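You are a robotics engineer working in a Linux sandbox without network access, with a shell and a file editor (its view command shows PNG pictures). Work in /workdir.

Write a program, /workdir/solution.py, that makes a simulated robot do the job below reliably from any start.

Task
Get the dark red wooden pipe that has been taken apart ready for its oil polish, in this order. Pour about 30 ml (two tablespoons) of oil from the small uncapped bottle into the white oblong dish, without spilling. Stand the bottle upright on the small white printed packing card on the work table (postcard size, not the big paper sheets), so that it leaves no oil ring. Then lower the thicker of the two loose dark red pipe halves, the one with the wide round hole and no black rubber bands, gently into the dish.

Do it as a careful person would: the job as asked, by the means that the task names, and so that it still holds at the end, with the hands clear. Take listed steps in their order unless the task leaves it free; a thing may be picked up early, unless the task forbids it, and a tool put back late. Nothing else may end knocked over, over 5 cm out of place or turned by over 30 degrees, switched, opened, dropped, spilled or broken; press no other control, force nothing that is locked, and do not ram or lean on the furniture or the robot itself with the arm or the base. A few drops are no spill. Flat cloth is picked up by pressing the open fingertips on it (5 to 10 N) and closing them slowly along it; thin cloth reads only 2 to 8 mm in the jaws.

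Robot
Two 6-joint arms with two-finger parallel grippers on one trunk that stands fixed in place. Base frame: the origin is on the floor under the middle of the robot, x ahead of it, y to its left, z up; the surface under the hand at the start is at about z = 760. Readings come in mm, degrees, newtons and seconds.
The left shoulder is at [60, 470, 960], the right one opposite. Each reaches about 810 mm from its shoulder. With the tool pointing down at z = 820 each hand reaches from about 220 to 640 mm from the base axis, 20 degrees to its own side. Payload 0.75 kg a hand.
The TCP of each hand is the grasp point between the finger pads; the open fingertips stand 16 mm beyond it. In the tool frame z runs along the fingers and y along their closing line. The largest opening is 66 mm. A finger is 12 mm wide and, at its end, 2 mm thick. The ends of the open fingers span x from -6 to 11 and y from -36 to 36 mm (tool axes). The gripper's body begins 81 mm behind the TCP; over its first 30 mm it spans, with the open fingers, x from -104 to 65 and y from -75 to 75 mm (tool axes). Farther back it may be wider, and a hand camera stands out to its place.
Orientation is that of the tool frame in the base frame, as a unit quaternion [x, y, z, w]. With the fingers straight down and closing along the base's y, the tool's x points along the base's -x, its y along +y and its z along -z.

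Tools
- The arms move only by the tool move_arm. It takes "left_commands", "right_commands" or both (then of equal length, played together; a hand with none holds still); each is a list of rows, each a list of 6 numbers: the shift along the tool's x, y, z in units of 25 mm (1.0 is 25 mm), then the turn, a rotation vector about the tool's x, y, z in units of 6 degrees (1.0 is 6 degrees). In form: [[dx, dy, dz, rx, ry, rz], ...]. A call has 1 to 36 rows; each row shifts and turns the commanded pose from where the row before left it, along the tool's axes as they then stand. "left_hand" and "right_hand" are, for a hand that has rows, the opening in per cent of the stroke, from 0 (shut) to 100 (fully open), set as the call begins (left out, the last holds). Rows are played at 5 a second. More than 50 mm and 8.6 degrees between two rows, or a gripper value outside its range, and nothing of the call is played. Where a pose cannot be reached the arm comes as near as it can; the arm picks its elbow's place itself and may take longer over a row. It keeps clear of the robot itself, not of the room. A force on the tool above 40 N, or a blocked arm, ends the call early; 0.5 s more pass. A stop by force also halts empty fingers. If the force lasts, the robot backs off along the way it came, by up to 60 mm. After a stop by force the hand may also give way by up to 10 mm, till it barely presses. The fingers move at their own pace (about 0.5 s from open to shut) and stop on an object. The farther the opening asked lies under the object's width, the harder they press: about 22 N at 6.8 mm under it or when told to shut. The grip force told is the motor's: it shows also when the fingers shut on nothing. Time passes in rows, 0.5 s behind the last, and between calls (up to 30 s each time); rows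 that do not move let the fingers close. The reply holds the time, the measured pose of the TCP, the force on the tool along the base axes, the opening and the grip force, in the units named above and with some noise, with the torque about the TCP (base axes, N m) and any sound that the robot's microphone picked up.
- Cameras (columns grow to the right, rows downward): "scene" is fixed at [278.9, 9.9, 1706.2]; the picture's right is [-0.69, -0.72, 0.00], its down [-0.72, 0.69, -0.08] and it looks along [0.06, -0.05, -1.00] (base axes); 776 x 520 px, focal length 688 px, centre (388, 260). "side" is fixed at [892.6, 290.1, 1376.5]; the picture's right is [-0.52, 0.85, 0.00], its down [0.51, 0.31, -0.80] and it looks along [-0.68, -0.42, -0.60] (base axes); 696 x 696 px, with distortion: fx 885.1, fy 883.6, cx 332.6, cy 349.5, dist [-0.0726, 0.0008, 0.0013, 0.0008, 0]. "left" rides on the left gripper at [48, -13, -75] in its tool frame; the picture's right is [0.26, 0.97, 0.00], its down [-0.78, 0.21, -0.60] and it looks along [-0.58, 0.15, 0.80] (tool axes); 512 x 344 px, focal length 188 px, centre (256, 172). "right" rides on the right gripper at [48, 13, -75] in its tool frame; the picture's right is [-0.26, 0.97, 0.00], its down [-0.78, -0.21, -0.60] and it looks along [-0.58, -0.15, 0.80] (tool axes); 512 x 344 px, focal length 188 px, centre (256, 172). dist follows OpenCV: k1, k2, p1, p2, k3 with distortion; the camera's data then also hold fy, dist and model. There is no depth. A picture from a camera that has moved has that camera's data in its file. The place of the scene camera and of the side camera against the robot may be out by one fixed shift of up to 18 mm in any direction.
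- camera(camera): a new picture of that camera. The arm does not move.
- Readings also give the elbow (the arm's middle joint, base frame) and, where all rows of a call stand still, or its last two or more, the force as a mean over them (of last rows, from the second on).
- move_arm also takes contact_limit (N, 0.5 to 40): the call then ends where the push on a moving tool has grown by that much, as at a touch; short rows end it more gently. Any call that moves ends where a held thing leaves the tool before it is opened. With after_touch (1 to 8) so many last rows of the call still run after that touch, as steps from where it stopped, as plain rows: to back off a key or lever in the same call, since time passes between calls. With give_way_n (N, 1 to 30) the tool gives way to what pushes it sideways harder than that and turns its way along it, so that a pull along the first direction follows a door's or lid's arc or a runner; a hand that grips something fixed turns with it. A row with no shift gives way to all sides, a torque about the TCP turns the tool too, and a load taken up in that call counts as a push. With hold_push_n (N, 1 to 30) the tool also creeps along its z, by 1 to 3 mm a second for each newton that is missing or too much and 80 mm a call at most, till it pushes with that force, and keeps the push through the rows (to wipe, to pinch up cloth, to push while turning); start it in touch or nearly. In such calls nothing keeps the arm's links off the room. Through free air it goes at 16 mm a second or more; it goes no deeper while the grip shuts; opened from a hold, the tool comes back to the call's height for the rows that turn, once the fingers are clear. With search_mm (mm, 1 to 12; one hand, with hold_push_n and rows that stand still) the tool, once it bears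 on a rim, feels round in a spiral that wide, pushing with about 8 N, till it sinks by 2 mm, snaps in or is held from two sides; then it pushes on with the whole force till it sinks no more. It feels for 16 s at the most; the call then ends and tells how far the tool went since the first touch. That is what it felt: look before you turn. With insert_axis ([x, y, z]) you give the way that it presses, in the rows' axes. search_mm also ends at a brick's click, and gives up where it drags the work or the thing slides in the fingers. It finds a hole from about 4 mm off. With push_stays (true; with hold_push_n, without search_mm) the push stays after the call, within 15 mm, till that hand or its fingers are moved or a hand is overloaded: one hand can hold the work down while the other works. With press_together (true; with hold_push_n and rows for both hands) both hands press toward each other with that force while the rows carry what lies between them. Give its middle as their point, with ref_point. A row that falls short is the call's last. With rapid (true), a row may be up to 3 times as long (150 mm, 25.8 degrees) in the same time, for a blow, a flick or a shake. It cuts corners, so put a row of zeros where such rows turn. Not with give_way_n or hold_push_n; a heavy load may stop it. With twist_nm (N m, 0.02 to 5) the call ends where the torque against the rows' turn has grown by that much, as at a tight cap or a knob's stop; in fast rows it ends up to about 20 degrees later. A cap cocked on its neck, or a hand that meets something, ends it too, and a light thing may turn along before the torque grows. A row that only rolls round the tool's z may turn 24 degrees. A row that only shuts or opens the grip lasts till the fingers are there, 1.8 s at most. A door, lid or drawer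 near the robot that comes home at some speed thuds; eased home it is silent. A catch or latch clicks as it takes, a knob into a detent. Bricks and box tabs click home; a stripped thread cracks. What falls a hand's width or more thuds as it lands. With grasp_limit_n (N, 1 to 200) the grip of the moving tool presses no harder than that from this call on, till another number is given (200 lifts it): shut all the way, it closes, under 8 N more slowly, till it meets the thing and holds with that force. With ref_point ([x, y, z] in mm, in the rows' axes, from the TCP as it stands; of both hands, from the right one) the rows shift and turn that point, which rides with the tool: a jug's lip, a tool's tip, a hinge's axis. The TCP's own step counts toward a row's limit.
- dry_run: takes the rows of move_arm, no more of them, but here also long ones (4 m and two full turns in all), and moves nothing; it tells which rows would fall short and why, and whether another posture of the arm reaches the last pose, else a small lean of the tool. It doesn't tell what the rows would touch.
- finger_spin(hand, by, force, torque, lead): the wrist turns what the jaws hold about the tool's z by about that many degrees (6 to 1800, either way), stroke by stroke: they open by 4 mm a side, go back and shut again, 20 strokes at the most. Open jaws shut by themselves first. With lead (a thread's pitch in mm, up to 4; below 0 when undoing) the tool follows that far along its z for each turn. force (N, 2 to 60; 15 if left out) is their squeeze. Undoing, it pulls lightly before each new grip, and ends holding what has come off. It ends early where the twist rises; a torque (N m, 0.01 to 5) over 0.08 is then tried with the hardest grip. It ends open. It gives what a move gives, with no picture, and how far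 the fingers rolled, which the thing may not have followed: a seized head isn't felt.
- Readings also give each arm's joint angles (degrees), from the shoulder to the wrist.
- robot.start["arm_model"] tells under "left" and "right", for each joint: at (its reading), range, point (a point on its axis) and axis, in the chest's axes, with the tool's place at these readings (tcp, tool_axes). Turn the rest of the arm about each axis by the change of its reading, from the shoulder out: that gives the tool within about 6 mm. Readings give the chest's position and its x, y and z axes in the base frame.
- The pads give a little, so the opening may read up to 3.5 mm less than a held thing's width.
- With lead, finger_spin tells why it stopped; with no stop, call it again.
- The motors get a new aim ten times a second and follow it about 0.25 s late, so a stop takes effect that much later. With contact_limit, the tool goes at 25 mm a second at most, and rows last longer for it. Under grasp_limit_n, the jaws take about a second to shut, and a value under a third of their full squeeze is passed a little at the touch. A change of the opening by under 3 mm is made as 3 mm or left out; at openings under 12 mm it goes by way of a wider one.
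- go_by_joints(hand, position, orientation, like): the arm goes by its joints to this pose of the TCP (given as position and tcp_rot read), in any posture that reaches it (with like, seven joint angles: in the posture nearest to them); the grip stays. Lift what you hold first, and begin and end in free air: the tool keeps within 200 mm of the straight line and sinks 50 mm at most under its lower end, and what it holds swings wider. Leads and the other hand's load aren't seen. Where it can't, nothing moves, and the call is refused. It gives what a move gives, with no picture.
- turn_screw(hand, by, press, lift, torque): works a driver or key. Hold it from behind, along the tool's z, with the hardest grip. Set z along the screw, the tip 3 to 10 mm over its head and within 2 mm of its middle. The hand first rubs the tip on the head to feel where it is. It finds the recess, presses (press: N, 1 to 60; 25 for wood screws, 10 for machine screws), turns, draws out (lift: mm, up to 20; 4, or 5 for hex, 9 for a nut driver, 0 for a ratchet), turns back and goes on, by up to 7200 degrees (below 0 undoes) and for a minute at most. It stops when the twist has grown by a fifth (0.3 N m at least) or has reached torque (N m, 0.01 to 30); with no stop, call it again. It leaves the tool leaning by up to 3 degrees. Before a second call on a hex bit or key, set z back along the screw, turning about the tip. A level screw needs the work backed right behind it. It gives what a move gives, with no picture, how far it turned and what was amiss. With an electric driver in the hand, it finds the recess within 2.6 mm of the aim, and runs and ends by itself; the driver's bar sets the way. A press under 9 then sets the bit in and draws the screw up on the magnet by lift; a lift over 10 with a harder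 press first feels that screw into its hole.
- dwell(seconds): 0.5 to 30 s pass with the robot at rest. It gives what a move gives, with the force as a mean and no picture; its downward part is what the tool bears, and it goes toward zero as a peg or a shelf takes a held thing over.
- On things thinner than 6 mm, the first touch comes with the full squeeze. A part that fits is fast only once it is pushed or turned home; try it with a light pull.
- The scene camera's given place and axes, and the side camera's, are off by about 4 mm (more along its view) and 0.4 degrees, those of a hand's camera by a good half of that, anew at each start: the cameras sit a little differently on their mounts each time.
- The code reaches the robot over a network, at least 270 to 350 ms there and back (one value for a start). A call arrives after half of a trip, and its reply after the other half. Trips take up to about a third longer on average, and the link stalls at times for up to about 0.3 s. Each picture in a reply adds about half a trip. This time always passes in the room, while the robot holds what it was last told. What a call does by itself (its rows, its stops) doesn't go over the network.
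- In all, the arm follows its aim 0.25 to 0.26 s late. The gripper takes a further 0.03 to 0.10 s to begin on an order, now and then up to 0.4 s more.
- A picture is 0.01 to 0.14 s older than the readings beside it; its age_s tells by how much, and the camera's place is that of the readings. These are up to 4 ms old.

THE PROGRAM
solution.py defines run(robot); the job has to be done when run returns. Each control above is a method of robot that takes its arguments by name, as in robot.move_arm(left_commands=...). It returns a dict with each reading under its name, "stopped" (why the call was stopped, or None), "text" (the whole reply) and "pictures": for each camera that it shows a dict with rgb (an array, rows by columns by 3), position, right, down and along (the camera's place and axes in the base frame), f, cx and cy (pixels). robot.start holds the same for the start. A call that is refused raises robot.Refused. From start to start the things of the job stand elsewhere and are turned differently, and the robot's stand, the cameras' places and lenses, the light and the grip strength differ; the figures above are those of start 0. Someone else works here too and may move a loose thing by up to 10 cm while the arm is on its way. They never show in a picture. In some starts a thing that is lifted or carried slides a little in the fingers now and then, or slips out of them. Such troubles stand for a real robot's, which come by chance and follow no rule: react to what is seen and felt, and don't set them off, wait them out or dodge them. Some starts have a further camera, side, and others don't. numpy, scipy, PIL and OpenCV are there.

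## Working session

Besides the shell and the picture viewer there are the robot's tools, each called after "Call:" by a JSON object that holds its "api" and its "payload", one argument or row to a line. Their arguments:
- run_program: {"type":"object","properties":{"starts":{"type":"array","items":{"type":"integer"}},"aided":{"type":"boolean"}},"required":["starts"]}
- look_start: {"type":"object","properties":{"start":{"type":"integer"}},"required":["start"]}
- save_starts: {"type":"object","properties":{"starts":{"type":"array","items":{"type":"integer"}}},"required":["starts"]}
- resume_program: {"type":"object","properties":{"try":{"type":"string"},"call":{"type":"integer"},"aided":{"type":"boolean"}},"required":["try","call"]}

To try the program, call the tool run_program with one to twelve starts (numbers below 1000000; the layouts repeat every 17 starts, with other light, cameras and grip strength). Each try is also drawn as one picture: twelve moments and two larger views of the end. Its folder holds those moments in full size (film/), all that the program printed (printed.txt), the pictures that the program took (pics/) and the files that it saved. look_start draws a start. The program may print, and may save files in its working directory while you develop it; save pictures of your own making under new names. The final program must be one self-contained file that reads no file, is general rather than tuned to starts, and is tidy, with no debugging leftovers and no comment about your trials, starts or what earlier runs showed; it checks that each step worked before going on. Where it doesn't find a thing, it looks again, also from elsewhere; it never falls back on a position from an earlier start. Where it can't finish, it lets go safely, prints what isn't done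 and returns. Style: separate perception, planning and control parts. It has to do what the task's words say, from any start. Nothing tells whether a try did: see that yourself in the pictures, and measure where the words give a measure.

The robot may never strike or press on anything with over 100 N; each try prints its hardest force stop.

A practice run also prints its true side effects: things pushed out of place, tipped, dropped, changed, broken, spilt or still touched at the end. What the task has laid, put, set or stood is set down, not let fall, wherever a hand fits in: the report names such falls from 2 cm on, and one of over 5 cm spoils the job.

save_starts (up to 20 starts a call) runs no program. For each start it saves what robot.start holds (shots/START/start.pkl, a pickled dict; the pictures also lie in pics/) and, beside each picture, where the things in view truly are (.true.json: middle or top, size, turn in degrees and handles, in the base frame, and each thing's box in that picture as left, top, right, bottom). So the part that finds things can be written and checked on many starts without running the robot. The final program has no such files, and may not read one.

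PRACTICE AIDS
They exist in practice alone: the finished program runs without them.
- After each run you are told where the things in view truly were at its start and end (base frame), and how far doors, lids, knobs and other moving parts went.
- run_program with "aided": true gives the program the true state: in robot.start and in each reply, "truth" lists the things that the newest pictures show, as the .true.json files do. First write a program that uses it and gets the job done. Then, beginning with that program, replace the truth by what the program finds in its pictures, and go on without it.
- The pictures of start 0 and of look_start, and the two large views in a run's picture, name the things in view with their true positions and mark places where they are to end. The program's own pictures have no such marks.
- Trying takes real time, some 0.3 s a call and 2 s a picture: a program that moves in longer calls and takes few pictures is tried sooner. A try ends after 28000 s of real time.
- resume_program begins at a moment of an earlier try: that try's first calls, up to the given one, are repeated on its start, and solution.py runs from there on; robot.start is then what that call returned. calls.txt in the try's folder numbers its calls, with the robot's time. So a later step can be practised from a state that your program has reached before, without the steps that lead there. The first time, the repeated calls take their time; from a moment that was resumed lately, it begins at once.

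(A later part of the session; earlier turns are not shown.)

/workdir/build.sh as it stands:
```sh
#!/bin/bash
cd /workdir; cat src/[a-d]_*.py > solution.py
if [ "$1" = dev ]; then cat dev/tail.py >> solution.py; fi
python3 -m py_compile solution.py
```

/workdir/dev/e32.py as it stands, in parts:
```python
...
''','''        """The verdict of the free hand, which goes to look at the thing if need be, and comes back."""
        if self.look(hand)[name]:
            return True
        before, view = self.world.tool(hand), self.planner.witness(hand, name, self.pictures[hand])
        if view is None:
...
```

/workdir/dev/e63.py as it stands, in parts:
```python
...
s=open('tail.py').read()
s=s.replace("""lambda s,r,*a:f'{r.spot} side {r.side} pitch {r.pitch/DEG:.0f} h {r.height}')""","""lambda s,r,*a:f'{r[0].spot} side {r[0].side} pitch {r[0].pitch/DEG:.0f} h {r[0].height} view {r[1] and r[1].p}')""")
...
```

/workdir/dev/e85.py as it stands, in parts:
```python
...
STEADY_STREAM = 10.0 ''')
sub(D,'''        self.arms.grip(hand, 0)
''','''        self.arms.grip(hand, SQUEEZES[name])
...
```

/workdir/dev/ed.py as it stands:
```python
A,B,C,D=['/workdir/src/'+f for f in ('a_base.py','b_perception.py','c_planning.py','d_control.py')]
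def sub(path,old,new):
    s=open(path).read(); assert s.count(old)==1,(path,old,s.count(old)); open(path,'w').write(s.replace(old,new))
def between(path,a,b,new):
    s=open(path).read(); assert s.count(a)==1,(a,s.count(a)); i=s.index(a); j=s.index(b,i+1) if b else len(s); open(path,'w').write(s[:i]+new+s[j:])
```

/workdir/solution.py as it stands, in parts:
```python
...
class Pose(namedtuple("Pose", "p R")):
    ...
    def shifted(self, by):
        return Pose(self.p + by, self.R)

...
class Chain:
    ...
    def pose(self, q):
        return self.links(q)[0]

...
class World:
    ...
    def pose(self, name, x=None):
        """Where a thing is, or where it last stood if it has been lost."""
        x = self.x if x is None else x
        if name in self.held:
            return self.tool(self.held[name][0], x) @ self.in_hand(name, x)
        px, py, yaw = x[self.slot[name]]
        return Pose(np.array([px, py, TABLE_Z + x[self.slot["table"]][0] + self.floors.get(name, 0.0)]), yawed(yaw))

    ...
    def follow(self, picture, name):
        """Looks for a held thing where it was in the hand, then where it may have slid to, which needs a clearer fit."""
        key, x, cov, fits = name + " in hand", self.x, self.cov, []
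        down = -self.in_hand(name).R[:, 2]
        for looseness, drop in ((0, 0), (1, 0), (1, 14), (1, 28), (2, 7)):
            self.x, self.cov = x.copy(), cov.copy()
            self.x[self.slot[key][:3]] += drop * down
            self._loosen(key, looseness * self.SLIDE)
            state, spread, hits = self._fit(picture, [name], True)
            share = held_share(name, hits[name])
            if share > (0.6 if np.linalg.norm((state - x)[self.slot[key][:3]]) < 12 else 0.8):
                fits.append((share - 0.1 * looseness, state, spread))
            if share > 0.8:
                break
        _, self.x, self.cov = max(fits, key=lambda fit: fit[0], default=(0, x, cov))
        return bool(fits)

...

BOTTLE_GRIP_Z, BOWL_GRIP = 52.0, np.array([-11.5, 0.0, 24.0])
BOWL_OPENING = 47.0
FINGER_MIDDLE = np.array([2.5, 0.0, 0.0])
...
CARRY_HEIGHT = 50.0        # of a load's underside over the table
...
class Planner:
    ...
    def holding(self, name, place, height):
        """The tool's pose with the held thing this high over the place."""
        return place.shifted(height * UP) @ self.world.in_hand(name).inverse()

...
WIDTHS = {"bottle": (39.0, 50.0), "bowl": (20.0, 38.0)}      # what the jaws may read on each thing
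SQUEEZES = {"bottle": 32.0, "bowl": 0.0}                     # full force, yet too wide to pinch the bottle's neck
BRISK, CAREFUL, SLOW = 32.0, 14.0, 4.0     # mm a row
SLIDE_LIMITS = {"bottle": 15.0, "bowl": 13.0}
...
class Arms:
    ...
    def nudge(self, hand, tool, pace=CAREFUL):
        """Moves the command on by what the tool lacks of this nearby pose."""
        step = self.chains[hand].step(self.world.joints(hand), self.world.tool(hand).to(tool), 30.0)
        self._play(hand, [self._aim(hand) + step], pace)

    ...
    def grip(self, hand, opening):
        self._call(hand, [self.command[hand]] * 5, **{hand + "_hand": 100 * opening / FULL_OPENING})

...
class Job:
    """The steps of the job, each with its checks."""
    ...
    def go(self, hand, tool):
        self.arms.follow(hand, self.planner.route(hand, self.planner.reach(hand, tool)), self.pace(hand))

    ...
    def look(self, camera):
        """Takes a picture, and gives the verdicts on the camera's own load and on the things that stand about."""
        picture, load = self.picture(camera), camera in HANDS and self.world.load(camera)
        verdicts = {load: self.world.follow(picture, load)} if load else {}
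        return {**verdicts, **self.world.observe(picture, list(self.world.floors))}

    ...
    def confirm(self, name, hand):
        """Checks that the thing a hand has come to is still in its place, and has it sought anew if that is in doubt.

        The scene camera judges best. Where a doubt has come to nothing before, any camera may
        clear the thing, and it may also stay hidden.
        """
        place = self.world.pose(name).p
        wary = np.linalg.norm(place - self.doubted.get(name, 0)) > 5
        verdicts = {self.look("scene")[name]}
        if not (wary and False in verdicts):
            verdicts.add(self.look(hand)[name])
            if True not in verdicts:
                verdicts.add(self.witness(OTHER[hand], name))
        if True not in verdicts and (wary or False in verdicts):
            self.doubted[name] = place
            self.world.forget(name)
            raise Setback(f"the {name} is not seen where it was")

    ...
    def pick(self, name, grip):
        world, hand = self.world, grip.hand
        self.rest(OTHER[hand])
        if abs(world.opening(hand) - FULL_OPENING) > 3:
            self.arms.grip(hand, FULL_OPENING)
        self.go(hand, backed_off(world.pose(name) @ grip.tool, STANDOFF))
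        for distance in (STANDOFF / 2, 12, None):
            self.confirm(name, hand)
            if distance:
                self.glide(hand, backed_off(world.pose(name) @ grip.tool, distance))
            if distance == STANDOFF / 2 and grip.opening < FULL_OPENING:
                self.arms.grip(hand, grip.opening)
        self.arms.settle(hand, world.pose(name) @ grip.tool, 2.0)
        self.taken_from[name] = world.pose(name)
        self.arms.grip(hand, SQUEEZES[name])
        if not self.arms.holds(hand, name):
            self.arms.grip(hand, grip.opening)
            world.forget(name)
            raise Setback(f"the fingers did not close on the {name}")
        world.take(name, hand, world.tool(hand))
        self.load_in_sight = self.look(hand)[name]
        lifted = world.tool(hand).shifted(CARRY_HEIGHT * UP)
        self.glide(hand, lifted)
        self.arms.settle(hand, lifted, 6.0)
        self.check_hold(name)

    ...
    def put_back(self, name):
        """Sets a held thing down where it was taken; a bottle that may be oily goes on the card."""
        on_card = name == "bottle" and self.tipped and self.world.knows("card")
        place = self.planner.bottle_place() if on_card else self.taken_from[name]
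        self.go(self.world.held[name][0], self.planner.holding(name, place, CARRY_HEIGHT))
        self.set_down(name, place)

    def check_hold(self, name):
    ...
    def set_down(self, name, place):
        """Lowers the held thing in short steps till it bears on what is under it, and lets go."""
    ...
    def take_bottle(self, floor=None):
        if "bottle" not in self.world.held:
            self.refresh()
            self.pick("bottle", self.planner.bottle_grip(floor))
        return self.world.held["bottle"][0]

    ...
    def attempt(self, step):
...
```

```bash
cd /workdir && cp -r src /tmp/src_034 && cd dev && cat > e90.py <<'EOF'
from ed import *
sub(C,'BOTTLE_GRIP_Z, BOWL_GRIP = 52.0, np.array([-11.5, 0.0, 24.0])\n',
      'BOTTLE_GRIP_Z = 43.0       # at its centre of mass, which leaves much wall to slide through the pads\nBOWL_GRIP = np.array([-11.5, 0.0, 24.0])\n')
sub(D,'''SQUEEZES = {"bottle": 32.0, "bowl": 0.0}                     # full force, yet too wide to pinch the bottle's neck\n''','')
sub(D,'self.arms.grip(hand, SQUEEZES[name])','self.arms.grip(hand, 0)')
sub(B,'((0, 0), (1, 0), (1, 14), (1, 28), (2, 7))','((0, 0), (1, 0), (1, 14), (1, 28), (1, 42), (2, 7))')
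sub(D,'''        self.look(hand)
        self.arms.nudge(hand, self.planner.holding(name, place, 18))
        in_sight''','''        if self.look(hand)[name]:
            self.arms.nudge(hand, self.planner.holding(name, place, 18))
        in_sight''')
EOF
python3 e90.py && cat > sink.py <<'EOF'


# ---- dev: the jaws ease for a moment after the first lift of the bottle
_sunk=[]
_check=Job.check_hold
def check_hold(s,name):
    if name=='bottle' and not _sunk:
        _sunk.append(1); hand=s.world.held[name][0]; print('EASE')
        s.robot.move_arm(**{hand+'_commands':[[0.]*6]*2,hand+'_hand':100*47/66}); s.arms.grip(hand,0)
    _check(s,name)
Job.check_hold=check_hold
_do=Job.do
def do(s):
    s.attempt(s.survey); s.attempt(lambda:s.take_bottle(s.floor)); s.attempt(s.stand_bottle)
Job.do=do
EOF
cd .. && ./build.sh dev && cat dev/sink.py >> solution.py && grep -n "BOTTLE_GRIP_Z" solution.py
```

```text
907:BOTTLE_GRIP_Z = 43.0       # at its centre of mass, which leaves much wall to slide through the pads
1090:                tool = bottle.inverse() @ self.in_plane(hand, -3 * UP, bottle.p + BOTTLE_GRIP_Z * UP, pitch * DEG, 0)
```

Call:
{"api": "run_program", "payload": {
  "starts": [389,390,391,392,393,394],
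  "aided": true
}}

```text
start 389: the program ran to its end; ended at 143 s after 71 calls; force stops 0; side effects: none; picture: runs/035_start389/film.png
truly, at the start (base frame, mm): bottle of mineral oil middle [328.0, -99.0, 821.0], turned 62.0 degrees; oblong dish middle [426.0, 106.0, 768.0], turned -87.0 degrees; packing card middle [439.0, -102.0, 761.0], turned 100.0 degrees; padauk pipe bowl middle [302.0, 130.0, 777.0], turned 68.0 degrees; pat of beeswax middle [417.0, 24.0, 768.0], turned -125.0 degrees; padauk pipe stem middle [449.0, 73.0, 775.0], turned 86.0 degrees; lid middle [490.0, -250.0, 767.0], turned -90.0 degrees; blue polishing cloth middle [477.0, 131.0, 772.0], its own corners [[447.0, 150.0, 767.0], [458.0, 103.0, 770.0], [503.0, 113.0, 764.0], [497.0, 160.0, 767.0]], 94% lying open; paper towel middle [665.0, 35.0, 760.0], its own corners [[525.0, 285.0, 761.0], [525.0, -215.0, 762.0], [805.0, -215.0, 763.0], [805.0, 285.0, 760.0]], 100% lying open; rubber ring middle [709.0, -14.0, 762.0]
truly, at the end (base frame, mm): bottle of mineral oil middle [442.0, -102.0, 823.0], turned 43.0 degrees; oblong dish middle [426.0, 106.0, 768.0], turned -87.0 degrees; packing card middle [439.0, -102.0, 761.0], turned 100.0 degrees; padauk pipe bowl middle [302.0, 130.0, 777.0], turned 68.0 degrees; lid middle [490.0, -250.0, 767.0], turned -90.0 degrees; blue polishing cloth middle [477.0, 131.0, 772.0], its own corners [[447.0, 150.0, 767.0], [458.0, 103.0, 770.0], [503.0, 113.0, 764.0], [497.0, 160.0, 767.0]], 94% lying open; bloodwood pipe stem middle [629.0, 237.0, 794.0], turned -27.0 degrees; bar of buffing compound middle [670.0, -390.0, 771.0], turned -76.0 degrees; bloodwood pipe bowl middle [629.0, 237.0, 778.0], turned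 -27.0 degrees
EASE
Trying again, as the bottle slipped out of the fingers.
The job is done.

start 390: the program ran to its end; ended at 149 s after 73 calls; force stops 0; side effects: none; picture: runs/035_start390/film.png
truly, at the start (base frame, mm): bottle of mineral oil middle [338.0, -104.0, 821.0], turned 23.0 degrees; oblong dish middle [435.0, 110.0, 768.0], turned -90.0 degrees; packing card middle [457.0, -107.0, 761.0], turned -57.0 degrees; padauk pipe bowl middle [302.0, 181.0, 777.0], turned -102.0 degrees; blue polishing cloth middle [487.0, 132.0, 772.0], its own corners [[458.0, 153.0, 767.0], [467.0, 105.0, 770.0], [513.0, 113.0, 764.0], [508.0, 161.0, 767.0]], 94% lying open; padauk pipe stem middle [457.0, 75.0, 775.0], turned 84.0 degrees; pat of beeswax middle [422.0, 28.0, 768.0], turned -127.0 degrees; bloodwood pipe stem middle [629.0, 237.0, 794.0], turned -27.0 degrees; bloodwood pipe bowl middle [629.0, 237.0, 778.0], turned -27.0 degrees; walnut pipe stem middle [691.0, 213.0, 795.0], turned -35.0 degrees; lid middle [490.0, -250.0, 767.0], turned -90.0 degrees; walnut pipe bowl middle [691.0, 213.0, 779.0], turned -35.0 degrees; paper towel middle [665.0, 35.0, 760.0], its own corners [[525.0, 285.0, 761.0], [525.0, -215.0, 762.0], [805.0, -215.0, 763.0], [805.0, 285.0, 760.0]], 100% lying open; order list middle [706.0, 268.0, 761.0], its own corners [[560.0, 367.0, 760.0], [574.0, 152.0, 761.0], [852.0, 169.0, 760.0], [838.0, 385.0, 760.0]], 100% lying open; maple pipe stem middle [736.0, 194.0, 794.0], turned -28.0 degrees; rubber ring middle [736.0, 177.0, 785.0]
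truly, at the end (base frame, mm): bottle of mineral oil middle [459.0, -106.0, 823.0], turned 8.0 degrees; oblong dish middle [435.0, 110.0, 768.0], turned -90.0 degrees; packing card middle [457.0, -107.0, 761.0], turned -57.0 degrees; padauk pipe bowl middle [302.0, 181.0, 777.0], turned -102.0 degrees; lid middle [490.0, -250.0, 767.0], turned -90.0 degrees; blue polishing cloth middle [487.0, 132.0, 772.0], its own corners [[458.0, 153.0, 767.0], [467.0, 105.0, 770.0], [513.0, 113.0, 764.0], [508.0, 161.0, 767.0]], 94% lying open; bloodwood pipe stem middle [629.0, 237.0, 794.0], turned -27.0 degrees; bar of buffing compound middle [670.0, -390.0, 771.0], turned -76.0 degrees; bloodwood pipe bowl middle [629.0, 237.0, 778.0], turned -27.0 degrees; yellow rag middle [651.0, -536.0, 762.0], its own corners [[581.0, -483.0, 762.0], [596.0, -604.0, 761.0], [717.0, -585.0, 765.0], [698.0, -467.0, 763.0]], 95% lying open
truly, parts that move: left eye shield of the buffer turns from 0 (shut) to 95 (open) degrees: -0 at the start, -0 to -0 on the way, -0 at the end
EASE
Trying again, as the bottle slipped out of the fingers.
The job is done.

start 391: the program ran to its end; ended at 220 s after 118 calls; force stops 0; side effects: none; picture: runs/035_start391/film.png
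truly, at the start (base frame, mm): bottle of mineral oil middle [369.0, -146.0, 821.0], turned -111.0 degrees; oblong dish middle [494.0, 74.0, 768.0], turned 97.0 degrees; packing card middle [477.0, -131.0, 761.0], turned -72.0 degrees; padauk pipe bowl middle [360.0, 40.0, 777.0], turned -90.0 degrees; padauk pipe stem middle [468.0, 106.0, 775.0], turned -90.0 degrees; blue polishing cloth middle [445.0, 46.0, 772.0], its own corners [[476.0, 28.0, 767.0], [462.0, 75.0, 770.0], [417.0, 62.0, 764.0], [427.0, 15.0, 767.0]], 95% lying open; pat of beeswax middle [497.0, 157.0, 768.0], turned 59.0 degrees; lid middle [540.0, -300.0, 767.0], turned -90.0 degrees; bloodwood pipe stem middle [679.0, 187.0, 794.0], turned -27.0 degrees; bloodwood pipe bowl middle [679.0, 187.0, 778.0], turned -27.0 degrees; rubber ring middle [693.0, 196.0, 785.0]
truly, at the end (base frame, mm): bottle of mineral oil middle [478.0, -129.0, 823.0], turned -134.0 degrees; oblong dish middle [494.0, 74.0, 768.0], turned 97.0 degrees; packing card middle [477.0, -131.0, 761.0], turned -72.0 degrees; padauk pipe bowl middle [360.0, 40.0, 777.0], turned -90.0 degrees; lid middle [540.0, -300.0, 767.0], turned -90.0 degrees; pat of beeswax middle [497.0, 157.0, 768.0], turned 59.0 degrees; padauk pipe stem middle [468.0, 106.0, 775.0], turned -90.0 degrees
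EASE
Trying again, as the bottle slid in the fingers.
Trying again, as the bottle slid in the fingers.
The job is done.

start 392: the program ran to its end; ended at 145 s after 72 calls; force stops 0; side effects: none; picture: runs/035_start392/film.png
truly, at the start (base frame, mm): bottle of mineral oil middle [348.0, -78.0, 821.0], turned -72.0 degrees; oblong dish middle [402.0, 112.0, 768.0], turned -90.0 degrees; packing card middle [455.0, -76.0, 761.0], turned 2.0 degrees; padauk pipe bowl middle [310.0, 90.0, 777.0], turned -90.0 degrees; pat of beeswax middle [389.0, 30.0, 768.0], turned -128.0 degrees; blue polishing cloth middle [454.0, 134.0, 772.0], its own corners [[425.0, 155.0, 767.0], [434.0, 107.0, 770.0], [480.0, 115.0, 764.0], [475.0, 163.0, 767.0]], 93% lying open; padauk pipe stem middle [424.0, 77.0, 775.0], turned 83.0 degrees; lid middle [490.0, -250.0, 767.0], turned -90.0 degrees; bloodwood pipe stem middle [629.0, 237.0, 794.0], turned -27.0 degrees; bloodwood pipe bowl middle [629.0, 237.0, 778.0], turned -27.0 degrees; walnut pipe stem middle [691.0, 213.0, 795.0], turned -35.0 degrees; walnut pipe bowl middle [691.0, 213.0, 779.0], turned -35.0 degrees; paper towel middle [665.0, 35.0, 760.0], its own corners [[525.0, 285.0, 761.0], [525.0, -215.0, 762.0], [805.0, -215.0, 763.0], [805.0, 285.0, 760.0]], 100% lying open; order list middle [706.0, 268.0, 761.0], its own corners [[560.0, 367.0, 760.0], [574.0, 152.0, 761.0], [852.0, 170.0, 760.0], [838.0, 385.0, 760.0]], 100% lying open; maple pipe stem middle [736.0, 195.0, 794.0], turned -28.0 degrees; lid middle [685.0, -275.0, 780.0], turned -78.0 degrees
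truly, at the end (base frame, mm): bottle of mineral oil middle [456.0, -75.0, 823.0], turned -85.0 degrees; oblong dish middle [402.0, 112.0, 768.0], turned -90.0 degrees; packing card middle [455.0, -76.0, 761.0], turned 2.0 degrees; padauk pipe bowl middle [310.0, 90.0, 777.0], turned -90.0 degrees; lid middle [490.0, -250.0, 767.0], turned -90.0 degrees; blue polishing cloth middle [454.0, 134.0, 772.0], its own corners [[425.0, 155.0, 767.0], [434.0, 107.0, 770.0], [480.0, 115.0, 764.0], [475.0, 163.0, 767.0]], 93% lying open; bloodwood pipe stem middle [629.0, 237.0, 794.0], turned -27.0 degrees; bar of buffing compound middle [670.0, -390.0, 771.0], turned -76.0 degrees; padauk pipe stem middle [424.0, 77.0, 775.0], turned 83.0 degrees; bloodwood pipe bowl middle [629.0, 237.0, 778.0], turned -27.0 degrees; yellow rag middle [651.0, -536.0, 762.0], its own corners [[581.0, -482.0, 762.0], [596.0, -604.0, 761.0], [717.0, -585.0, 765.0], [699.0, -467.0, 763.0]], 95% lying open
EASE
Trying again, as the bottle slipped out of the fingers.
The job is done.

start 393: the program ran to its end; ended at 163 s after 83 calls; force stops 0; side effects: none; picture: runs/035_start393/film.png
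truly, at the start (base frame, mm): bottle of mineral oil middle [396.0, -61.0, 821.0], turned 159.0 degrees; oblong dish middle [435.0, 110.0, 768.0], turned -90.0 degrees; packing card middle [479.0, -111.0, 761.0], turned -84.0 degrees; padauk pipe bowl middle [303.0, 154.0, 777.0], turned 161.0 degrees; blue polishing cloth middle [487.0, 132.0, 772.0], its own corners [[458.0, 153.0, 767.0], [467.0, 105.0, 770.0], [513.0, 113.0, 764.0], [508.0, 161.0, 767.0]], 94% lying open; padauk pipe stem middle [457.0, 76.0, 775.0], turned 84.0 degrees; pat of beeswax middle [422.0, 28.0, 768.0], turned -127.0 degrees; lid middle [490.0, -250.0, 767.0], turned -90.0 degrees; bloodwood pipe stem middle [629.0, 237.0, 794.0], turned -27.0 degrees; rubber ring middle [630.0, 220.0, 785.0]; bloodwood pipe bowl middle [629.0, 237.0, 778.0], turned -27.0 degrees; walnut pipe stem middle [691.0, 213.0, 795.0], turned -35.0 degrees; rubber ring middle [690.0, 197.0, 785.0]; walnut pipe bowl middle [691.0, 213.0, 779.0], turned -35.0 degrees; order list middle [706.0, 268.0, 761.0], its own corners [[560.0, 367.0, 760.0], [574.0, 152.0, 761.0], [852.0, 170.0, 760.0], [838.0, 385.0, 760.0]], 100% lying open
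truly, at the end (base frame, mm): bottle of mineral oil middle [479.0, -111.0, 823.0], turned 149.0 degrees; oblong dish middle [435.0, 110.0, 768.0], turned -90.0 degrees; packing card middle [479.0, -111.0, 761.0], turned -83.0 degrees; padauk pipe bowl middle [303.0, 154.0, 777.0], turned 161.0 degrees; lid middle [490.0, -250.0, 767.0], turned -90.0 degrees; blue polishing cloth middle [487.0, 132.0, 772.0], its own corners [[458.0, 153.0, 767.0], [467.0, 105.0, 770.0], [513.0, 113.0, 764.0], [508.0, 161.0, 767.0]], 94% lying open; bloodwood pipe stem middle [629.0, 237.0, 794.0], turned -27.0 degrees; bloodwood pipe bowl middle [629.0, 237.0, 778.0], turned -27.0 degrees; rubber ring middle [630.0, 220.0, 785.0]; bar of buffing compound middle [670.0, -390.0, 771.0], turned -76.0 degrees; padauk pipe stem middle [457.0, 76.0, 775.0], turned 84.0 degrees
EASE
Trying again, as the bottle slid in the fingers.
The job is done.

start 394: the program ran to its end; ended at 158 s after 83 calls; force stops 0; side effects: none; picture: runs/035_start394/film.png
truly, at the start (base frame, mm): bottle of mineral oil middle [395.0, -150.0, 821.0], turned -90.0 degrees; oblong dish middle [485.0, 60.0, 768.0], turned -90.0 degrees; packing card middle [515.0, -160.0, 761.0], turned -90.0 degrees; padauk pipe bowl middle [360.0, 40.0, 777.0], turned -90.0 degrees; padauk pipe stem middle [507.0, 25.0, 775.0], turned 84.0 degrees; pat of beeswax middle [472.0, -22.0, 768.0], turned -127.0 degrees; blue polishing cloth middle [537.0, 82.0, 772.0], its own corners [[508.0, 103.0, 767.0], [517.0, 55.0, 770.0], [563.0, 63.0, 764.0], [558.0, 111.0, 767.0]], 94% lying open; lid middle [540.0, -300.0, 767.0], turned -90.0 degrees; bloodwood pipe stem middle [679.0, 187.0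, 794.0], turned -27.0 degrees; rubber ring middle [680.0, 170.0, 785.0]; bloodwood pipe bowl middle [679.0, 187.0, 778.0], turned -27.0 degrees; lid middle [735.0, -325.0, 780.0], turned -78.0 degrees; paper towel middle [715.0, -15.0, 760.0], its own corners [[575.0, 235.0, 761.0], [575.0, -265.0, 762.0], [855.0, -265.0, 763.0], [855.0, 235.0, 760.0]], 100% lying open; tin of paste wax middle [735.0, -325.0, 770.0], turned -78.0 degrees; walnut pipe stem middle [741.0, 163.0, 795.0], turned -35.0 degrees; rubber ring middle [740.0, 147.0, 785.0]
truly, at the end (base frame, mm): bottle of mineral oil middle [518.0, -159.0, 823.0], turned -94.0 degrees; oblong dish middle [485.0, 60.0, 768.0], turned -90.0 degrees; packing card middle [515.0, -160.0, 761.0], turned -90.0 degrees; padauk pipe bowl middle [360.0, 40.0, 777.0], turned -90.0 degrees; lid middle [540.0, -300.0, 767.0], turned -90.0 degrees
EASE
Trying again, as the bottle slid in the fingers.
The job is done.
```

```bash
cd /workdir && for s in 389 390 391 392 393 394; do echo == $s; grep -v "^oil\|^roll\|^amounts\|^watch\|^observe" runs/035_start$s/dbg.txt | sed -n '/^bottle_grip/,$p' | grep "^grip\|^follow: #\|^bottle_grip" | cut -c1-140; done
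```

```text
== 389
bottle_grip: right pitch 30 gap 22 [1.9s]
grip: right 0 w=42.9 g=24.5
follow: #31 bottle True slide=[-0.1 -1.   0.1] [ 0.  -0.  -0.2]
grip: right 47.0 w=46.8 g=0.1
bottle_grip: right pitch 30 gap 22 [1.8s]
grip: right 66.0 w=65.8 g=0.1
grip: right 0 w=43.5 g=25.2
follow: #53 bottle True slide=[-0.1 -0.8  0.2] [ 0.  -0.1 -0.1]
follow: #55 bottle True slide=[-0.2 -0.9  0.2] [-0.  -0.2 -0.1]
follow: #58 bottle True slide=[-0.3 -0.9  0.3] [-0.  -0.1  0. ]
follow: #59 bottle True slide=[-0.4 -0.9  0.3] [-0.  -0.2  0.1]
follow: #61 bottle True slide=[-0.3 -0.8  0.4] [-0.  -0.4  0.1]
grip: right 66.0 w=66.0 g=0.0
== 390
bottle_grip: right pitch 30 gap 22 [2.0s]
grip: right 0 w=43.7 g=32.0
follow: #31 bottle True slide=[-0.2 -1.1  0.2] [ 0.1 -0.2 -0.7]
grip: right 47.0 w=46.9 g=0.1
bottle_grip: right pitch 30 gap 22 [2.1s]
grip: right 66.0 w=66.0 g=0.1
grip: right 0 w=43.0 g=32.8
follow: #53 bottle True slide=[0.5 0.3 0.2] [ 0.  -0.  -0.2]
follow: #55 bottle True slide=[0.4 0.3 0.2] [ 0.  -0.1 -0.2] [2.3s]
follow: #58 bottle True slide=[0.3 0.4 0.3] [ 0.  -0.  -0.1]
follow: #59 bottle True slide=[0.3 0.4 0.3] [ 0.  -0.  -0.1]
follow: #61 bottle True slide=[0.3 0.5 0.3] [ 0.  -0.  -0.1]
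grip: right 66.0 w=66.0 g=0.0
== 391
bottle_grip: right pitch 30 gap 22
grip: right 0 w=44.2 g=26.9
follow: #31 bottle True slide=[-0.1  0.6  0.3] [-0.  -0.2  0.3]
grip: right 0 w=44.2 g=27.0
follow: #35 bottle True slide=[38.8  1.8 31.3] [-0.4 -2.5  1.2] [1.7s]
follow: #37 bottle True slide=[37.3  2.5 35.3] [-1.9 -1.8  4.3]
follow: #39 bottle True slide=[37.6  2.8 34.9] [-1.9 -1.7  4.5]
grip: right 66.0 w=66.0 g=0.1
bottle_grip: right pitch 30 gap 19
grip: right 0 w=43.6 g=26.8
follow: #65 bottle True slide=[-0.1 -1.2  0. ] [-0.  -0.2  0.1]
follow: #67 bottle True slide=[10.  -2.7 15.7] [ 0.6 -0.1 -1.8]
follow: #69 bottle True slide=[10.6 -2.8 15.9] [ 0.8 -0.9 -2. ]
follow: #71 bottle True slide=[10.7 -2.7 15.9] [ 0.9 -1.1 -2. ]
grip: right 66.0 w=65.7 g=0.1
bottle_grip: right pitch 30 gap 22
grip: right 0 w=43.9 g=27.2
follow: #99 bottle True slide=[-0.3  0.7 -0.1] [ 0.  -0.2 -0. ]
follow: #101 bottle True slide=[-0.2  0.7 -0.1] [ 0.  -0.2 -0. ]
follow: #104 bottle True slide=[-0.3  0.8 -0. ] [-0.  -0.3  0. ]
follow: #105 bottle True slide=[-0.3  0.7  0.1] [-0.  -0.4  0. ]
follow: #107 bottle True slide=[-0.3  0.7  0. ] [-0.  -0.3  0.1]
grip: right 66.0 w=66.0 g=0.1
== 392
bottle_grip: right pitch 30 gap 21
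grip: right 0 w=42.8 g=31.2
follow: #31 bottle True slide=[-0.   0.6  0.2] [ 0.1 -0.1 -0.3]
grip: right 47.0 w=46.8 g=0.1
bottle_grip: right pitch 30 gap 22
grip: right 66.0 w=65.7 g=0.1
grip: right 0 w=43.4 g=30.1
follow: #53 bottle True slide=[0.1 0.3 0.1] [ 0.  -0.  -0.3]
follow: #55 bottle True slide=[0.  0.3 0.1] [ 0.1 -0.1 -0.4]
follow: #58 bottle True slide=[0.2 0.3 0.2] [ 0.  -0.3 -0.3]
follow: #59 bottle True slide=[0.2 0.3 0.3] [ 0.  -0.4 -0.3]
follow: #61 bottle True slide=[0.2 0.3 0.2] [ 0.  -0.3 -0.3]
grip: right 66.0 w=66.0 g=0.1
== 393
bottle_grip: right pitch 30 gap 22 [2.2s]
grip: right 0 w=43.5 g=33.1
follow: #31 bottle True slide=[-0.1 -0.9  0.2] [-0.  -0.4  0. ]
grip: right 0 w=43.9 g=33.0
follow: #35 bottle True slide=[41.1 -1.6 25.8] [ 0.3 -3.  -0.7] [1.7s]
follow: #37 bottle True slide=[41.1 -1.6 25.7] [ 0.4 -3.1 -0.7]
follow: #39 bottle True slide=[40.7 -1.7 26.1] [ 0.4 -3.2 -0.9]
grip: right 66.0 w=65.8 g=0.0
bottle_grip: right pitch 30 gap 22 [2.2s]
grip: right 0 w=43.5 g=32.8
follow: #62 bottle True slide=[-0.1 -1.3  0.5] [-0.  -0.3  0.2]
follow: #64 bottle True slide=[-0.  -1.3  0.4] [-0.  -0.4  0.2]
follow: #67 bottle True slide=[-0.1 -1.5  0.5] [-0.  -0.6  0. ]
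follow: #68 bottle True slide=[-0.2 -1.5  0.7] [ 0.  -0.8 -0. ]
follow: #70 bottle True slide=[-0.2 -1.5  0.7] [-0.  -0.8 -0. ]
grip: right 66.0 w=65.6 g=0.0
== 394
bottle_grip: right pitch 30 gap 22
grip: right 0 w=43.8 g=23.0
follow: #31 bottle True slide=[-0.2  1.1  0.1] [ 0.1 -0.4 -0.3]
grip: right 0 w=41.3 g=23.0
follow: #35 bottle True slide=[46.2 -0.5 23.8] [ 1.3 -5.6 -3.2] [1.6s]
follow: #37 bottle True slide=[43.4 -1.9 26.3] [ 1.9 -4.6 -4.8]
follow: #39 bottle True slide=[42.8 -2.1 26.9] [ 1.9 -4.5 -5. ]
grip: right 66.0 w=66.0 g=0.0
bottle_grip: right pitch 30 gap 22
grip: right 0 w=43.4 g=23.2
follow: #63 bottle True slide=[-0.1  0.8  0.2] [ 0.  -0.2  0.1]
follow: #65 bottle True slide=[0.1 0.7 0.4] [ 0.  -0.5  0. ]
follow: #68 bottle True slide=[0.  0.6 0.6] [ 0.  -0.6 -0. ]
follow: #69 bottle True slide=[0.  0.5 0.7] [ 0.  -0.7 -0.1]
follow: #71 bottle True slide=[0.1 0.5 0.7] [ 0.  -0.8 -0.1]
grip: right 66.0 w=66.0 g=0.1
```

```bash
cd /workdir/dev && cat > e91.py <<'EOF'
from ed import *
sub(D,'''        """Sets a held thing down where it was taken; a bottle that may be oily goes on the card."""
''','''        """Sets a held thing down where it was taken, at once if it is still there; an oily bottle goes on the card."""
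''')
sub(D,'''        self.go(self.world.held[name][0], self.planner.holding(name, place, CARRY_HEIGHT))
        self.set_down(name, place)
''','''        aside = (self.world.pose(name).p - place.p) * [1, 1, 0]
        if np.linalg.norm(aside) < 14:
            place = place.shifted(aside)
        else:
            self.go(self.world.held[name][0], self.planner.holding(name, place, CARRY_HEIGHT))
        self.set_down(name, place)
''')
sub(D,'''        if self.look(hand)[name]:
            self.arms.nudge(hand, self.planner.holding(name, place, 18))
''','''        if self.look(hand)[name] and world.pose(name).p[2] > place.p[2] + 20:
            self.arms.nudge(hand, self.planner.holding(name, place, 18))
''')
EOF
python3 e91.py && cd .. && ./build.sh dev && cat dev/sink.py >> solution.py
```

```text
(no output)
```

Call:
{"api": "run_program", "payload": {
  "starts": [391,393,394,395,396,397],
  "aided": true
}}

```text
start 391: the program ran to its end; ended at 198 s after 106 calls; force stops 0; side effects: none; picture: runs/036_start391/film.png
truly, at the start (base frame, mm): bottle of mineral oil middle [369.0, -146.0, 821.0], turned -111.0 degrees; oblong dish middle [494.0, 74.0, 768.0], turned 97.0 degrees; packing card middle [477.0, -131.0, 761.0], turned -72.0 degrees; padauk pipe bowl middle [360.0, 40.0, 777.0], turned -90.0 degrees; padauk pipe stem middle [468.0, 106.0, 775.0], turned -90.0 degrees; blue polishing cloth middle [445.0, 46.0, 772.0], its own corners [[476.0, 28.0, 767.0], [462.0, 75.0, 770.0], [417.0, 62.0, 764.0], [427.0, 15.0, 767.0]], 95% lying open; pat of beeswax middle [497.0, 157.0, 768.0], turned 59.0 degrees; lid middle [540.0, -300.0, 767.0], turned -90.0 degrees; bloodwood pipe stem middle [679.0, 187.0, 794.0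], turned -27.0 degrees; bloodwood pipe bowl middle [679.0, 187.0, 778.0], turned -27.0 degrees; rubber ring middle [693.0, 196.0, 785.0]
truly, at the end (base frame, mm): bottle of mineral oil middle [479.0, -131.0, 823.0], turned -117.0 degrees; oblong dish middle [494.0, 74.0, 768.0], turned 97.0 degrees; packing card middle [477.0, -131.0, 761.0], turned -72.0 degrees; padauk pipe bowl middle [360.0, 40.0, 777.0], turned -90.0 degrees; lid middle [540.0, -300.0, 767.0], turned -90.0 degrees; pat of beeswax middle [497.0, 157.0, 768.0], turned 59.0 degrees; padauk pipe stem middle [468.0, 106.0, 775.0], turned -90.0 degrees
EASE
Trying again, as the bottle slipped out of the fingers.
Trying again, as the bottle slid in the fingers.
The job is done.

start 393: the program ran to its end; ended at 152 s after 74 calls; force stops 0; side effects: none; picture: runs/036_start393/film.png
truly, at the start (base frame, mm): bottle of mineral oil middle [396.0, -61.0, 821.0], turned 159.0 degrees; oblong dish middle [435.0, 110.0, 768.0], turned -90.0 degrees; packing card middle [479.0, -111.0, 761.0], turned -84.0 degrees; padauk pipe bowl middle [303.0, 154.0, 777.0], turned 161.0 degrees; blue polishing cloth middle [487.0, 132.0, 772.0], its own corners [[458.0, 153.0, 767.0], [467.0, 105.0, 770.0], [513.0, 113.0, 764.0], [508.0, 161.0, 767.0]], 94% lying open; padauk pipe stem middle [457.0, 76.0, 775.0], turned 84.0 degrees; pat of beeswax middle [422.0, 28.0, 768.0], turned -127.0 degrees; lid middle [490.0, -250.0, 767.0], turned -90.0 degrees; bloodwood pipe stem middle [629.0, 237.0, 794.0], turned -27.0 degrees; rubber ring middle [630.0, 220.0, 785.0]; bloodwood pipe bowl middle [629.0, 237.0, 778.0], turned -27.0 degrees; walnut pipe stem middle [691.0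, 213.0, 795.0], turned -35.0 degrees; rubber ring middle [690.0, 197.0, 785.0]; walnut pipe bowl middle [691.0, 213.0, 779.0], turned -35.0 degrees; order list middle [706.0, 268.0, 761.0], its own corners [[560.0, 367.0, 760.0], [574.0, 152.0, 761.0], [852.0, 170.0, 760.0], [838.0, 385.0, 760.0]], 100% lying open
truly, at the end (base frame, mm): bottle of mineral oil middle [479.0, -109.0, 823.0], turned 149.0 degrees; oblong dish middle [435.0, 110.0, 768.0], turned -90.0 degrees; packing card middle [479.0, -111.0, 761.0], turned -83.0 degrees; padauk pipe bowl middle [303.0, 154.0, 777.0], turned 161.0 degrees; lid middle [490.0, -250.0, 767.0], turned -90.0 degrees; blue polishing cloth middle [487.0, 132.0, 772.0], its own corners [[458.0, 153.0, 767.0], [467.0, 105.0, 770.0], [513.0, 113.0, 764.0], [508.0, 161.0, 767.0]], 94% lying open; bloodwood pipe stem middle [629.0, 237.0, 794.0], turned -27.0 degrees; bloodwood pipe bowl middle [629.0, 237.0, 778.0], turned -27.0 degrees; rubber ring middle [630.0, 220.0, 785.0]; bar of buffing compound middle [670.0, -390.0, 771.0], turned -76.0 degrees; padauk pipe stem middle [457.0, 76.0, 775.0], turned 84.0 degrees
EASE
Trying again, as the bottle slid in the fingers.
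The job is done.

start 394: the program ran to its end; ended at 168 s after 86 calls; force stops 0; side effects: oil bottle tipped; spilled 26 ml or g; something was spilt; picture: runs/036_start394/film.png
truly, at the start (base frame, mm): bottle of mineral oil middle [395.0, -150.0, 821.0], turned -90.0 degrees; oblong dish middle [485.0, 60.0, 768.0], turned -90.0 degrees; packing card middle [515.0, -160.0, 761.0], turned -90.0 degrees; padauk pipe bowl middle [360.0, 40.0, 777.0], turned -90.0 degrees; padauk pipe stem middle [507.0, 25.0, 775.0], turned 84.0 degrees; pat of beeswax middle [472.0, -22.0, 768.0], turned -127.0 degrees; blue polishing cloth middle [537.0, 82.0, 772.0], its own corners [[508.0, 103.0, 767.0], [517.0, 55.0, 770.0], [563.0, 63.0, 764.0], [558.0, 111.0, 767.0]], 94% lying open; lid middle [540.0, -300.0, 767.0], turned -90.0 degrees; bloodwood pipe stem middle [679.0, 187.0, 794.0], turned -27.0 degrees; rubber ring middle [680.0, 170.0, 785.0]; bloodwood pipe bowl middle [679.0, 187.0, 778.0], turned -27.0 degrees; lid middle [735.0, -325.0, 780.0], turned -78.0 degrees; paper towel middle [715.0, -15.0, 760.0], its own corners [[575.0, 235.0, 761.0], [575.0, -265.0, 762.0], [855.0, -265.0, 763.0], [855.0, 235.0, 760.0]], 100% lying open; tin of paste wax middle [735.0, -325.0, 770.0], turned -78.0 degrees; walnut pipe stem middle [741.0, 163.0, 795.0], turned -35.0 degrees; rubber ring middle [740.0, 147.0, 785.0]
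truly, at the end (base frame, mm): bottle of mineral oil middle [415.0, -203.0, 783.0], turned -35.0 degrees; oblong dish middle [485.0, 60.0, 768.0], turned -90.0 degrees; packing card middle [515.0, -160.0, 761.0], turned -90.0 degrees; padauk pipe bowl middle [360.0, 40.0, 777.0], turned -90.0 degrees; lid middle [540.0, -300.0, 767.0], turned -90.0 degrees
EASE
Trying again, as the bottle slid in the fingers.
Trying again, as the bottle slipped out of the fingers.
Stopped, as the bottle is nowhere to be seen standing on the table. Not done: pour the oil; stand the bottle on the card; lower the pipe bowl into the dish.

start 395: the program ran to its end; ended at 146 s after 73 calls; force stops 0; side effects: none; picture: runs/036_start395/film.png
truly, at the start (base frame, mm): bottle of mineral oil middle [295.0, -150.0, 821.0], turned -90.0 degrees; oblong dish middle [385.0, 60.0, 768.0], turned -90.0 degrees; packing card middle [415.0, -160.0, 761.0], turned -90.0 degrees; padauk pipe bowl middle [260.0, 40.0, 777.0], turned -90.0 degrees; blue polishing cloth middle [437.0, 82.0, 772.0], its own corners [[408.0, 103.0, 767.0], [417.0, 55.0, 770.0], [463.0, 63.0, 764.0], [458.0, 111.0, 767.0]], 94% lying open; padauk pipe stem middle [407.0, 26.0, 775.0], turned 84.0 degrees; pat of beeswax middle [372.0, -22.0, 768.0], turned -127.0 degrees; bloodwood pipe stem middle [579.0, 187.0, 794.0], turned -27.0 degrees; bloodwood pipe bowl middle [579.0, 187.0, 778.0], turned -27.0 degrees; walnut pipe stem middle [641.0, 163.0, 795.0], turned -35.0 degrees; walnut pipe bowl middle [641.0, 163.0, 779.0], turned -35.0 degrees; paper towel middle [615.0, -15.0, 760.0], its own corners [[475.0, 235.0, 761.0], [475.0, -265.0, 762.0], [755.0, -265.0, 763.0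], [755.0, 235.0, 760.0]], 100% lying open; lid middle [440.0, -300.0, 767.0], turned -90.0 degrees; maple pipe stem middle [686.0, 145.0, 794.0], turned -28.0 degrees; order list middle [656.0, 218.0, 761.0], its own corners [[510.0, 317.0, 760.0], [524.0, 102.0, 761.0], [802.0, 120.0, 760.0], [788.0, 335.0, 760.0]], 100% lying open; maple pipe bowl middle [686.0, 145.0, 778.0], turned -28.0 degrees
truly, at the end (base frame, mm): bottle of mineral oil middle [416.0, -162.0, 823.0], turned -140.0 degrees; oblong dish middle [385.0, 60.0, 768.0], turned -90.0 degrees; packing card middle [415.0, -160.0, 761.0], turned -90.0 degrees; padauk pipe bowl middle [260.0, 40.0, 777.0], turned -90.0 degrees; lid middle [440.0, -300.0, 767.0], turned -90.0 degrees; bar of buffing compound middle [620.0, -440.0, 771.0], turned -76.0 degrees; lid middle [635.0, -325.0, 780.0], turned -78.0 degrees; tin of paste wax middle [635.0, -325.0, 770.0], turned -78.0 degrees; bloodwood pipe stem middle [579.0, 187.0, 794.0], turned -27.0 degrees; left eye shield of the buffer middle [752.0, -450.0, 954.0], turned to -0.0 degrees (shut 0.0, open 95.0); bloodwood pipe bowl middle [579.0, 187.0, 778.0], turned -27.0 degrees; yellow rag middle [601.0, -586.0, 762.0], its own corners [[531.0, -532.0, 762.0], [546.0, -654.0, 761.0], [667.0, -635.0, 765.0], [649.0, -517.0, 763.0]], 95% lying open; oak pipe stem middle [665.0, 425.0, 776.0], turned 7.0 degrees; blue polishing cloth middle [437.0, 82.0, 772.0], its own corners [[408.0, 103.0, 767.0], [417.0, 55.0, 770.0], [463.0, 63.0, 764.0], [458.0, 111.0, 767.0]], 94% lying open; oak pipe bowl middle [677.0, 475.0, 782.0], turned 3.0 degrees
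truly, parts that move: left eye shield of the buffer turns from 0 (shut) to 95 (open) degrees: -0 at the start, -0 to -0 on the way, -0 at the end
EASE
Trying again, as the bottle slipped out of the fingers.
The job is done.

start 396: the program ran to its end; ended at 143 s after 72 calls; force stops 0; side effects: none; picture: runs/036_start396/film.png
truly, at the start (base frame, mm): bottle of mineral oil middle [345.0, -150.0, 821.0], turned -90.0 degrees; oblong dish middle [435.0, 60.0, 768.0], turned -90.0 degrees; packing card middle [465.0, -160.0, 761.0], turned -90.0 degrees; padauk pipe bowl middle [310.0, 40.0, 777.0], turned -90.0 degrees; pat of beeswax middle [422.0, -22.0, 768.0], turned -127.0 degrees; padauk pipe stem middle [457.0, 25.0, 775.0], turned 84.0 degrees; lid middle [490.0, -300.0, 767.0], turned -90.0 degrees; blue polishing cloth middle [487.0, 82.0, 772.0], its own corners [[458.0, 103.0, 767.0], [467.0, 55.0, 770.0], [513.0, 63.0, 764.0], [508.0, 111.0, 767.0]], 94% lying open
truly, at the end (base frame, mm): bottle of mineral oil middle [467.0, -159.0, 823.0], turned -113.0 degrees; oblong dish middle [435.0, 60.0, 768.0], turned -90.0 degrees; packing card middle [465.0, -160.0, 761.0], turned -90.0 degrees; padauk pipe bowl middle [310.0, 40.0, 777.0], turned -90.0 degrees; lid middle [490.0, -300.0, 767.0], turned -90.0 degrees; bar of buffing compound middle [670.0, -440.0, 771.0], turned -76.0 degrees; bloodwood pipe stem middle [629.0, 187.0, 794.0], turned -27.0 degrees; lid middle [685.0, -325.0, 780.0], turned -78.0 degrees
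EASE
Trying again, as the bottle slipped out of the fingers.
The job is done.

start 397: the program ran to its end; ended at 144 s after 72 calls; force stops 0; side effects: none; picture: runs/036_start397/film.png
truly, at the start (base frame, mm): bottle of mineral oil middle [295.0, -150.0, 821.0], turned -90.0 degrees; oblong dish middle [385.0, 60.0, 768.0], turned -90.0 degrees; packing card middle [415.0, -160.0, 761.0], turned -90.0 degrees; padauk pipe bowl middle [260.0, 40.0, 777.0], turned -90.0 degrees; blue polishing cloth middle [437.0, 82.0, 772.0], its own corners [[408.0, 103.0, 767.0], [417.0, 55.0, 770.0], [463.0, 63.0, 764.0], [458.0, 111.0, 767.0]], 94% lying open; padauk pipe stem middle [407.0, 26.0, 775.0], turned 84.0 degrees; pat of beeswax middle [372.0, -22.0, 768.0], turned -127.0 degrees; bloodwood pipe stem middle [579.0, 187.0, 794.0], turned -27.0 degrees; bloodwood pipe bowl middle [579.0, 187.0, 778.0], turned -27.0 degrees; walnut pipe stem middle [641.0, 163.0, 795.0], turned -35.0 degrees; lid middle [440.0, -300.0, 767.0], turned -90.0 degrees; walnut pipe bowl middle [641.0, 163.0, 779.0], turned -35.0 degrees; paper towel middle [615.0, -15.0, 760.0], its own corners [[475.0, 235.0, 761.0], [475.0, -265.0, 762.0], [755.0, -265.0, 763.0], [755.0, 235.0, 760.0]], 100% lying open; maple pipe stem middle [686.0, 145.0, 794.0], turned -28.0 degrees; order list middle [656.0, 218.0, 761.0], its own corners [[510.0, 317.0, 760.0], [524.0, 102.0, 761.0], [802.0, 120.0, 760.0], [788.0, 335.0, 760.0]], 100% lying open; maple pipe bowl middle [686.0, 145.0, 778.0], turned -28.0 degrees
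truly, at the end (base frame, mm): bottle of mineral oil middle [418.0, -161.0, 823.0], turned -140.0 degrees; oblong dish middle [385.0, 60.0, 768.0], turned -90.0 degrees; packing card middle [415.0, -160.0, 761.0], turned -90.0 degrees; padauk pipe bowl middle [260.0, 40.0, 777.0], turned -90.0 degrees; lid middle [440.0, -300.0, 767.0], turned -90.0 degrees; bar of buffing compound middle [620.0, -440.0, 771.0], turned -76.0 degrees; lid middle [635.0, -325.0, 780.0], turned -78.0 degrees; tin of paste wax middle [635.0, -325.0, 770.0], turned -78.0 degrees; left eye shield of the buffer middle [752.0, -450.0, 954.0], turned to -0.0 degrees (shut 0.0, open 95.0); yellow rag middle [601.0, -586.0, 762.0], its own corners [[531.0, -532.0, 762.0], [546.0, -654.0, 761.0], [667.0, -635.0, 765.0], [649.0, -517.0, 763.0]], 95% lying open; blue polishing cloth middle [437.0, 82.0, 772.0], its own corners [[408.0, 103.0, 767.0], [417.0, 55.0, 770.0], [463.0, 63.0, 764.0], [458.0, 111.0, 767.0]], 94% lying open; oak pipe bowl middle [677.0, 475.0, 782.0], turned 3.0 degrees
truly, parts that move: left eye shield of the buffer turns from 0 (shut) to 95 (open) degrees: -0 at the start, -0 to -0 on the way, -0 at the end
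EASE
Trying again, as the bottle slipped out of the fingers.
The job is done.
```

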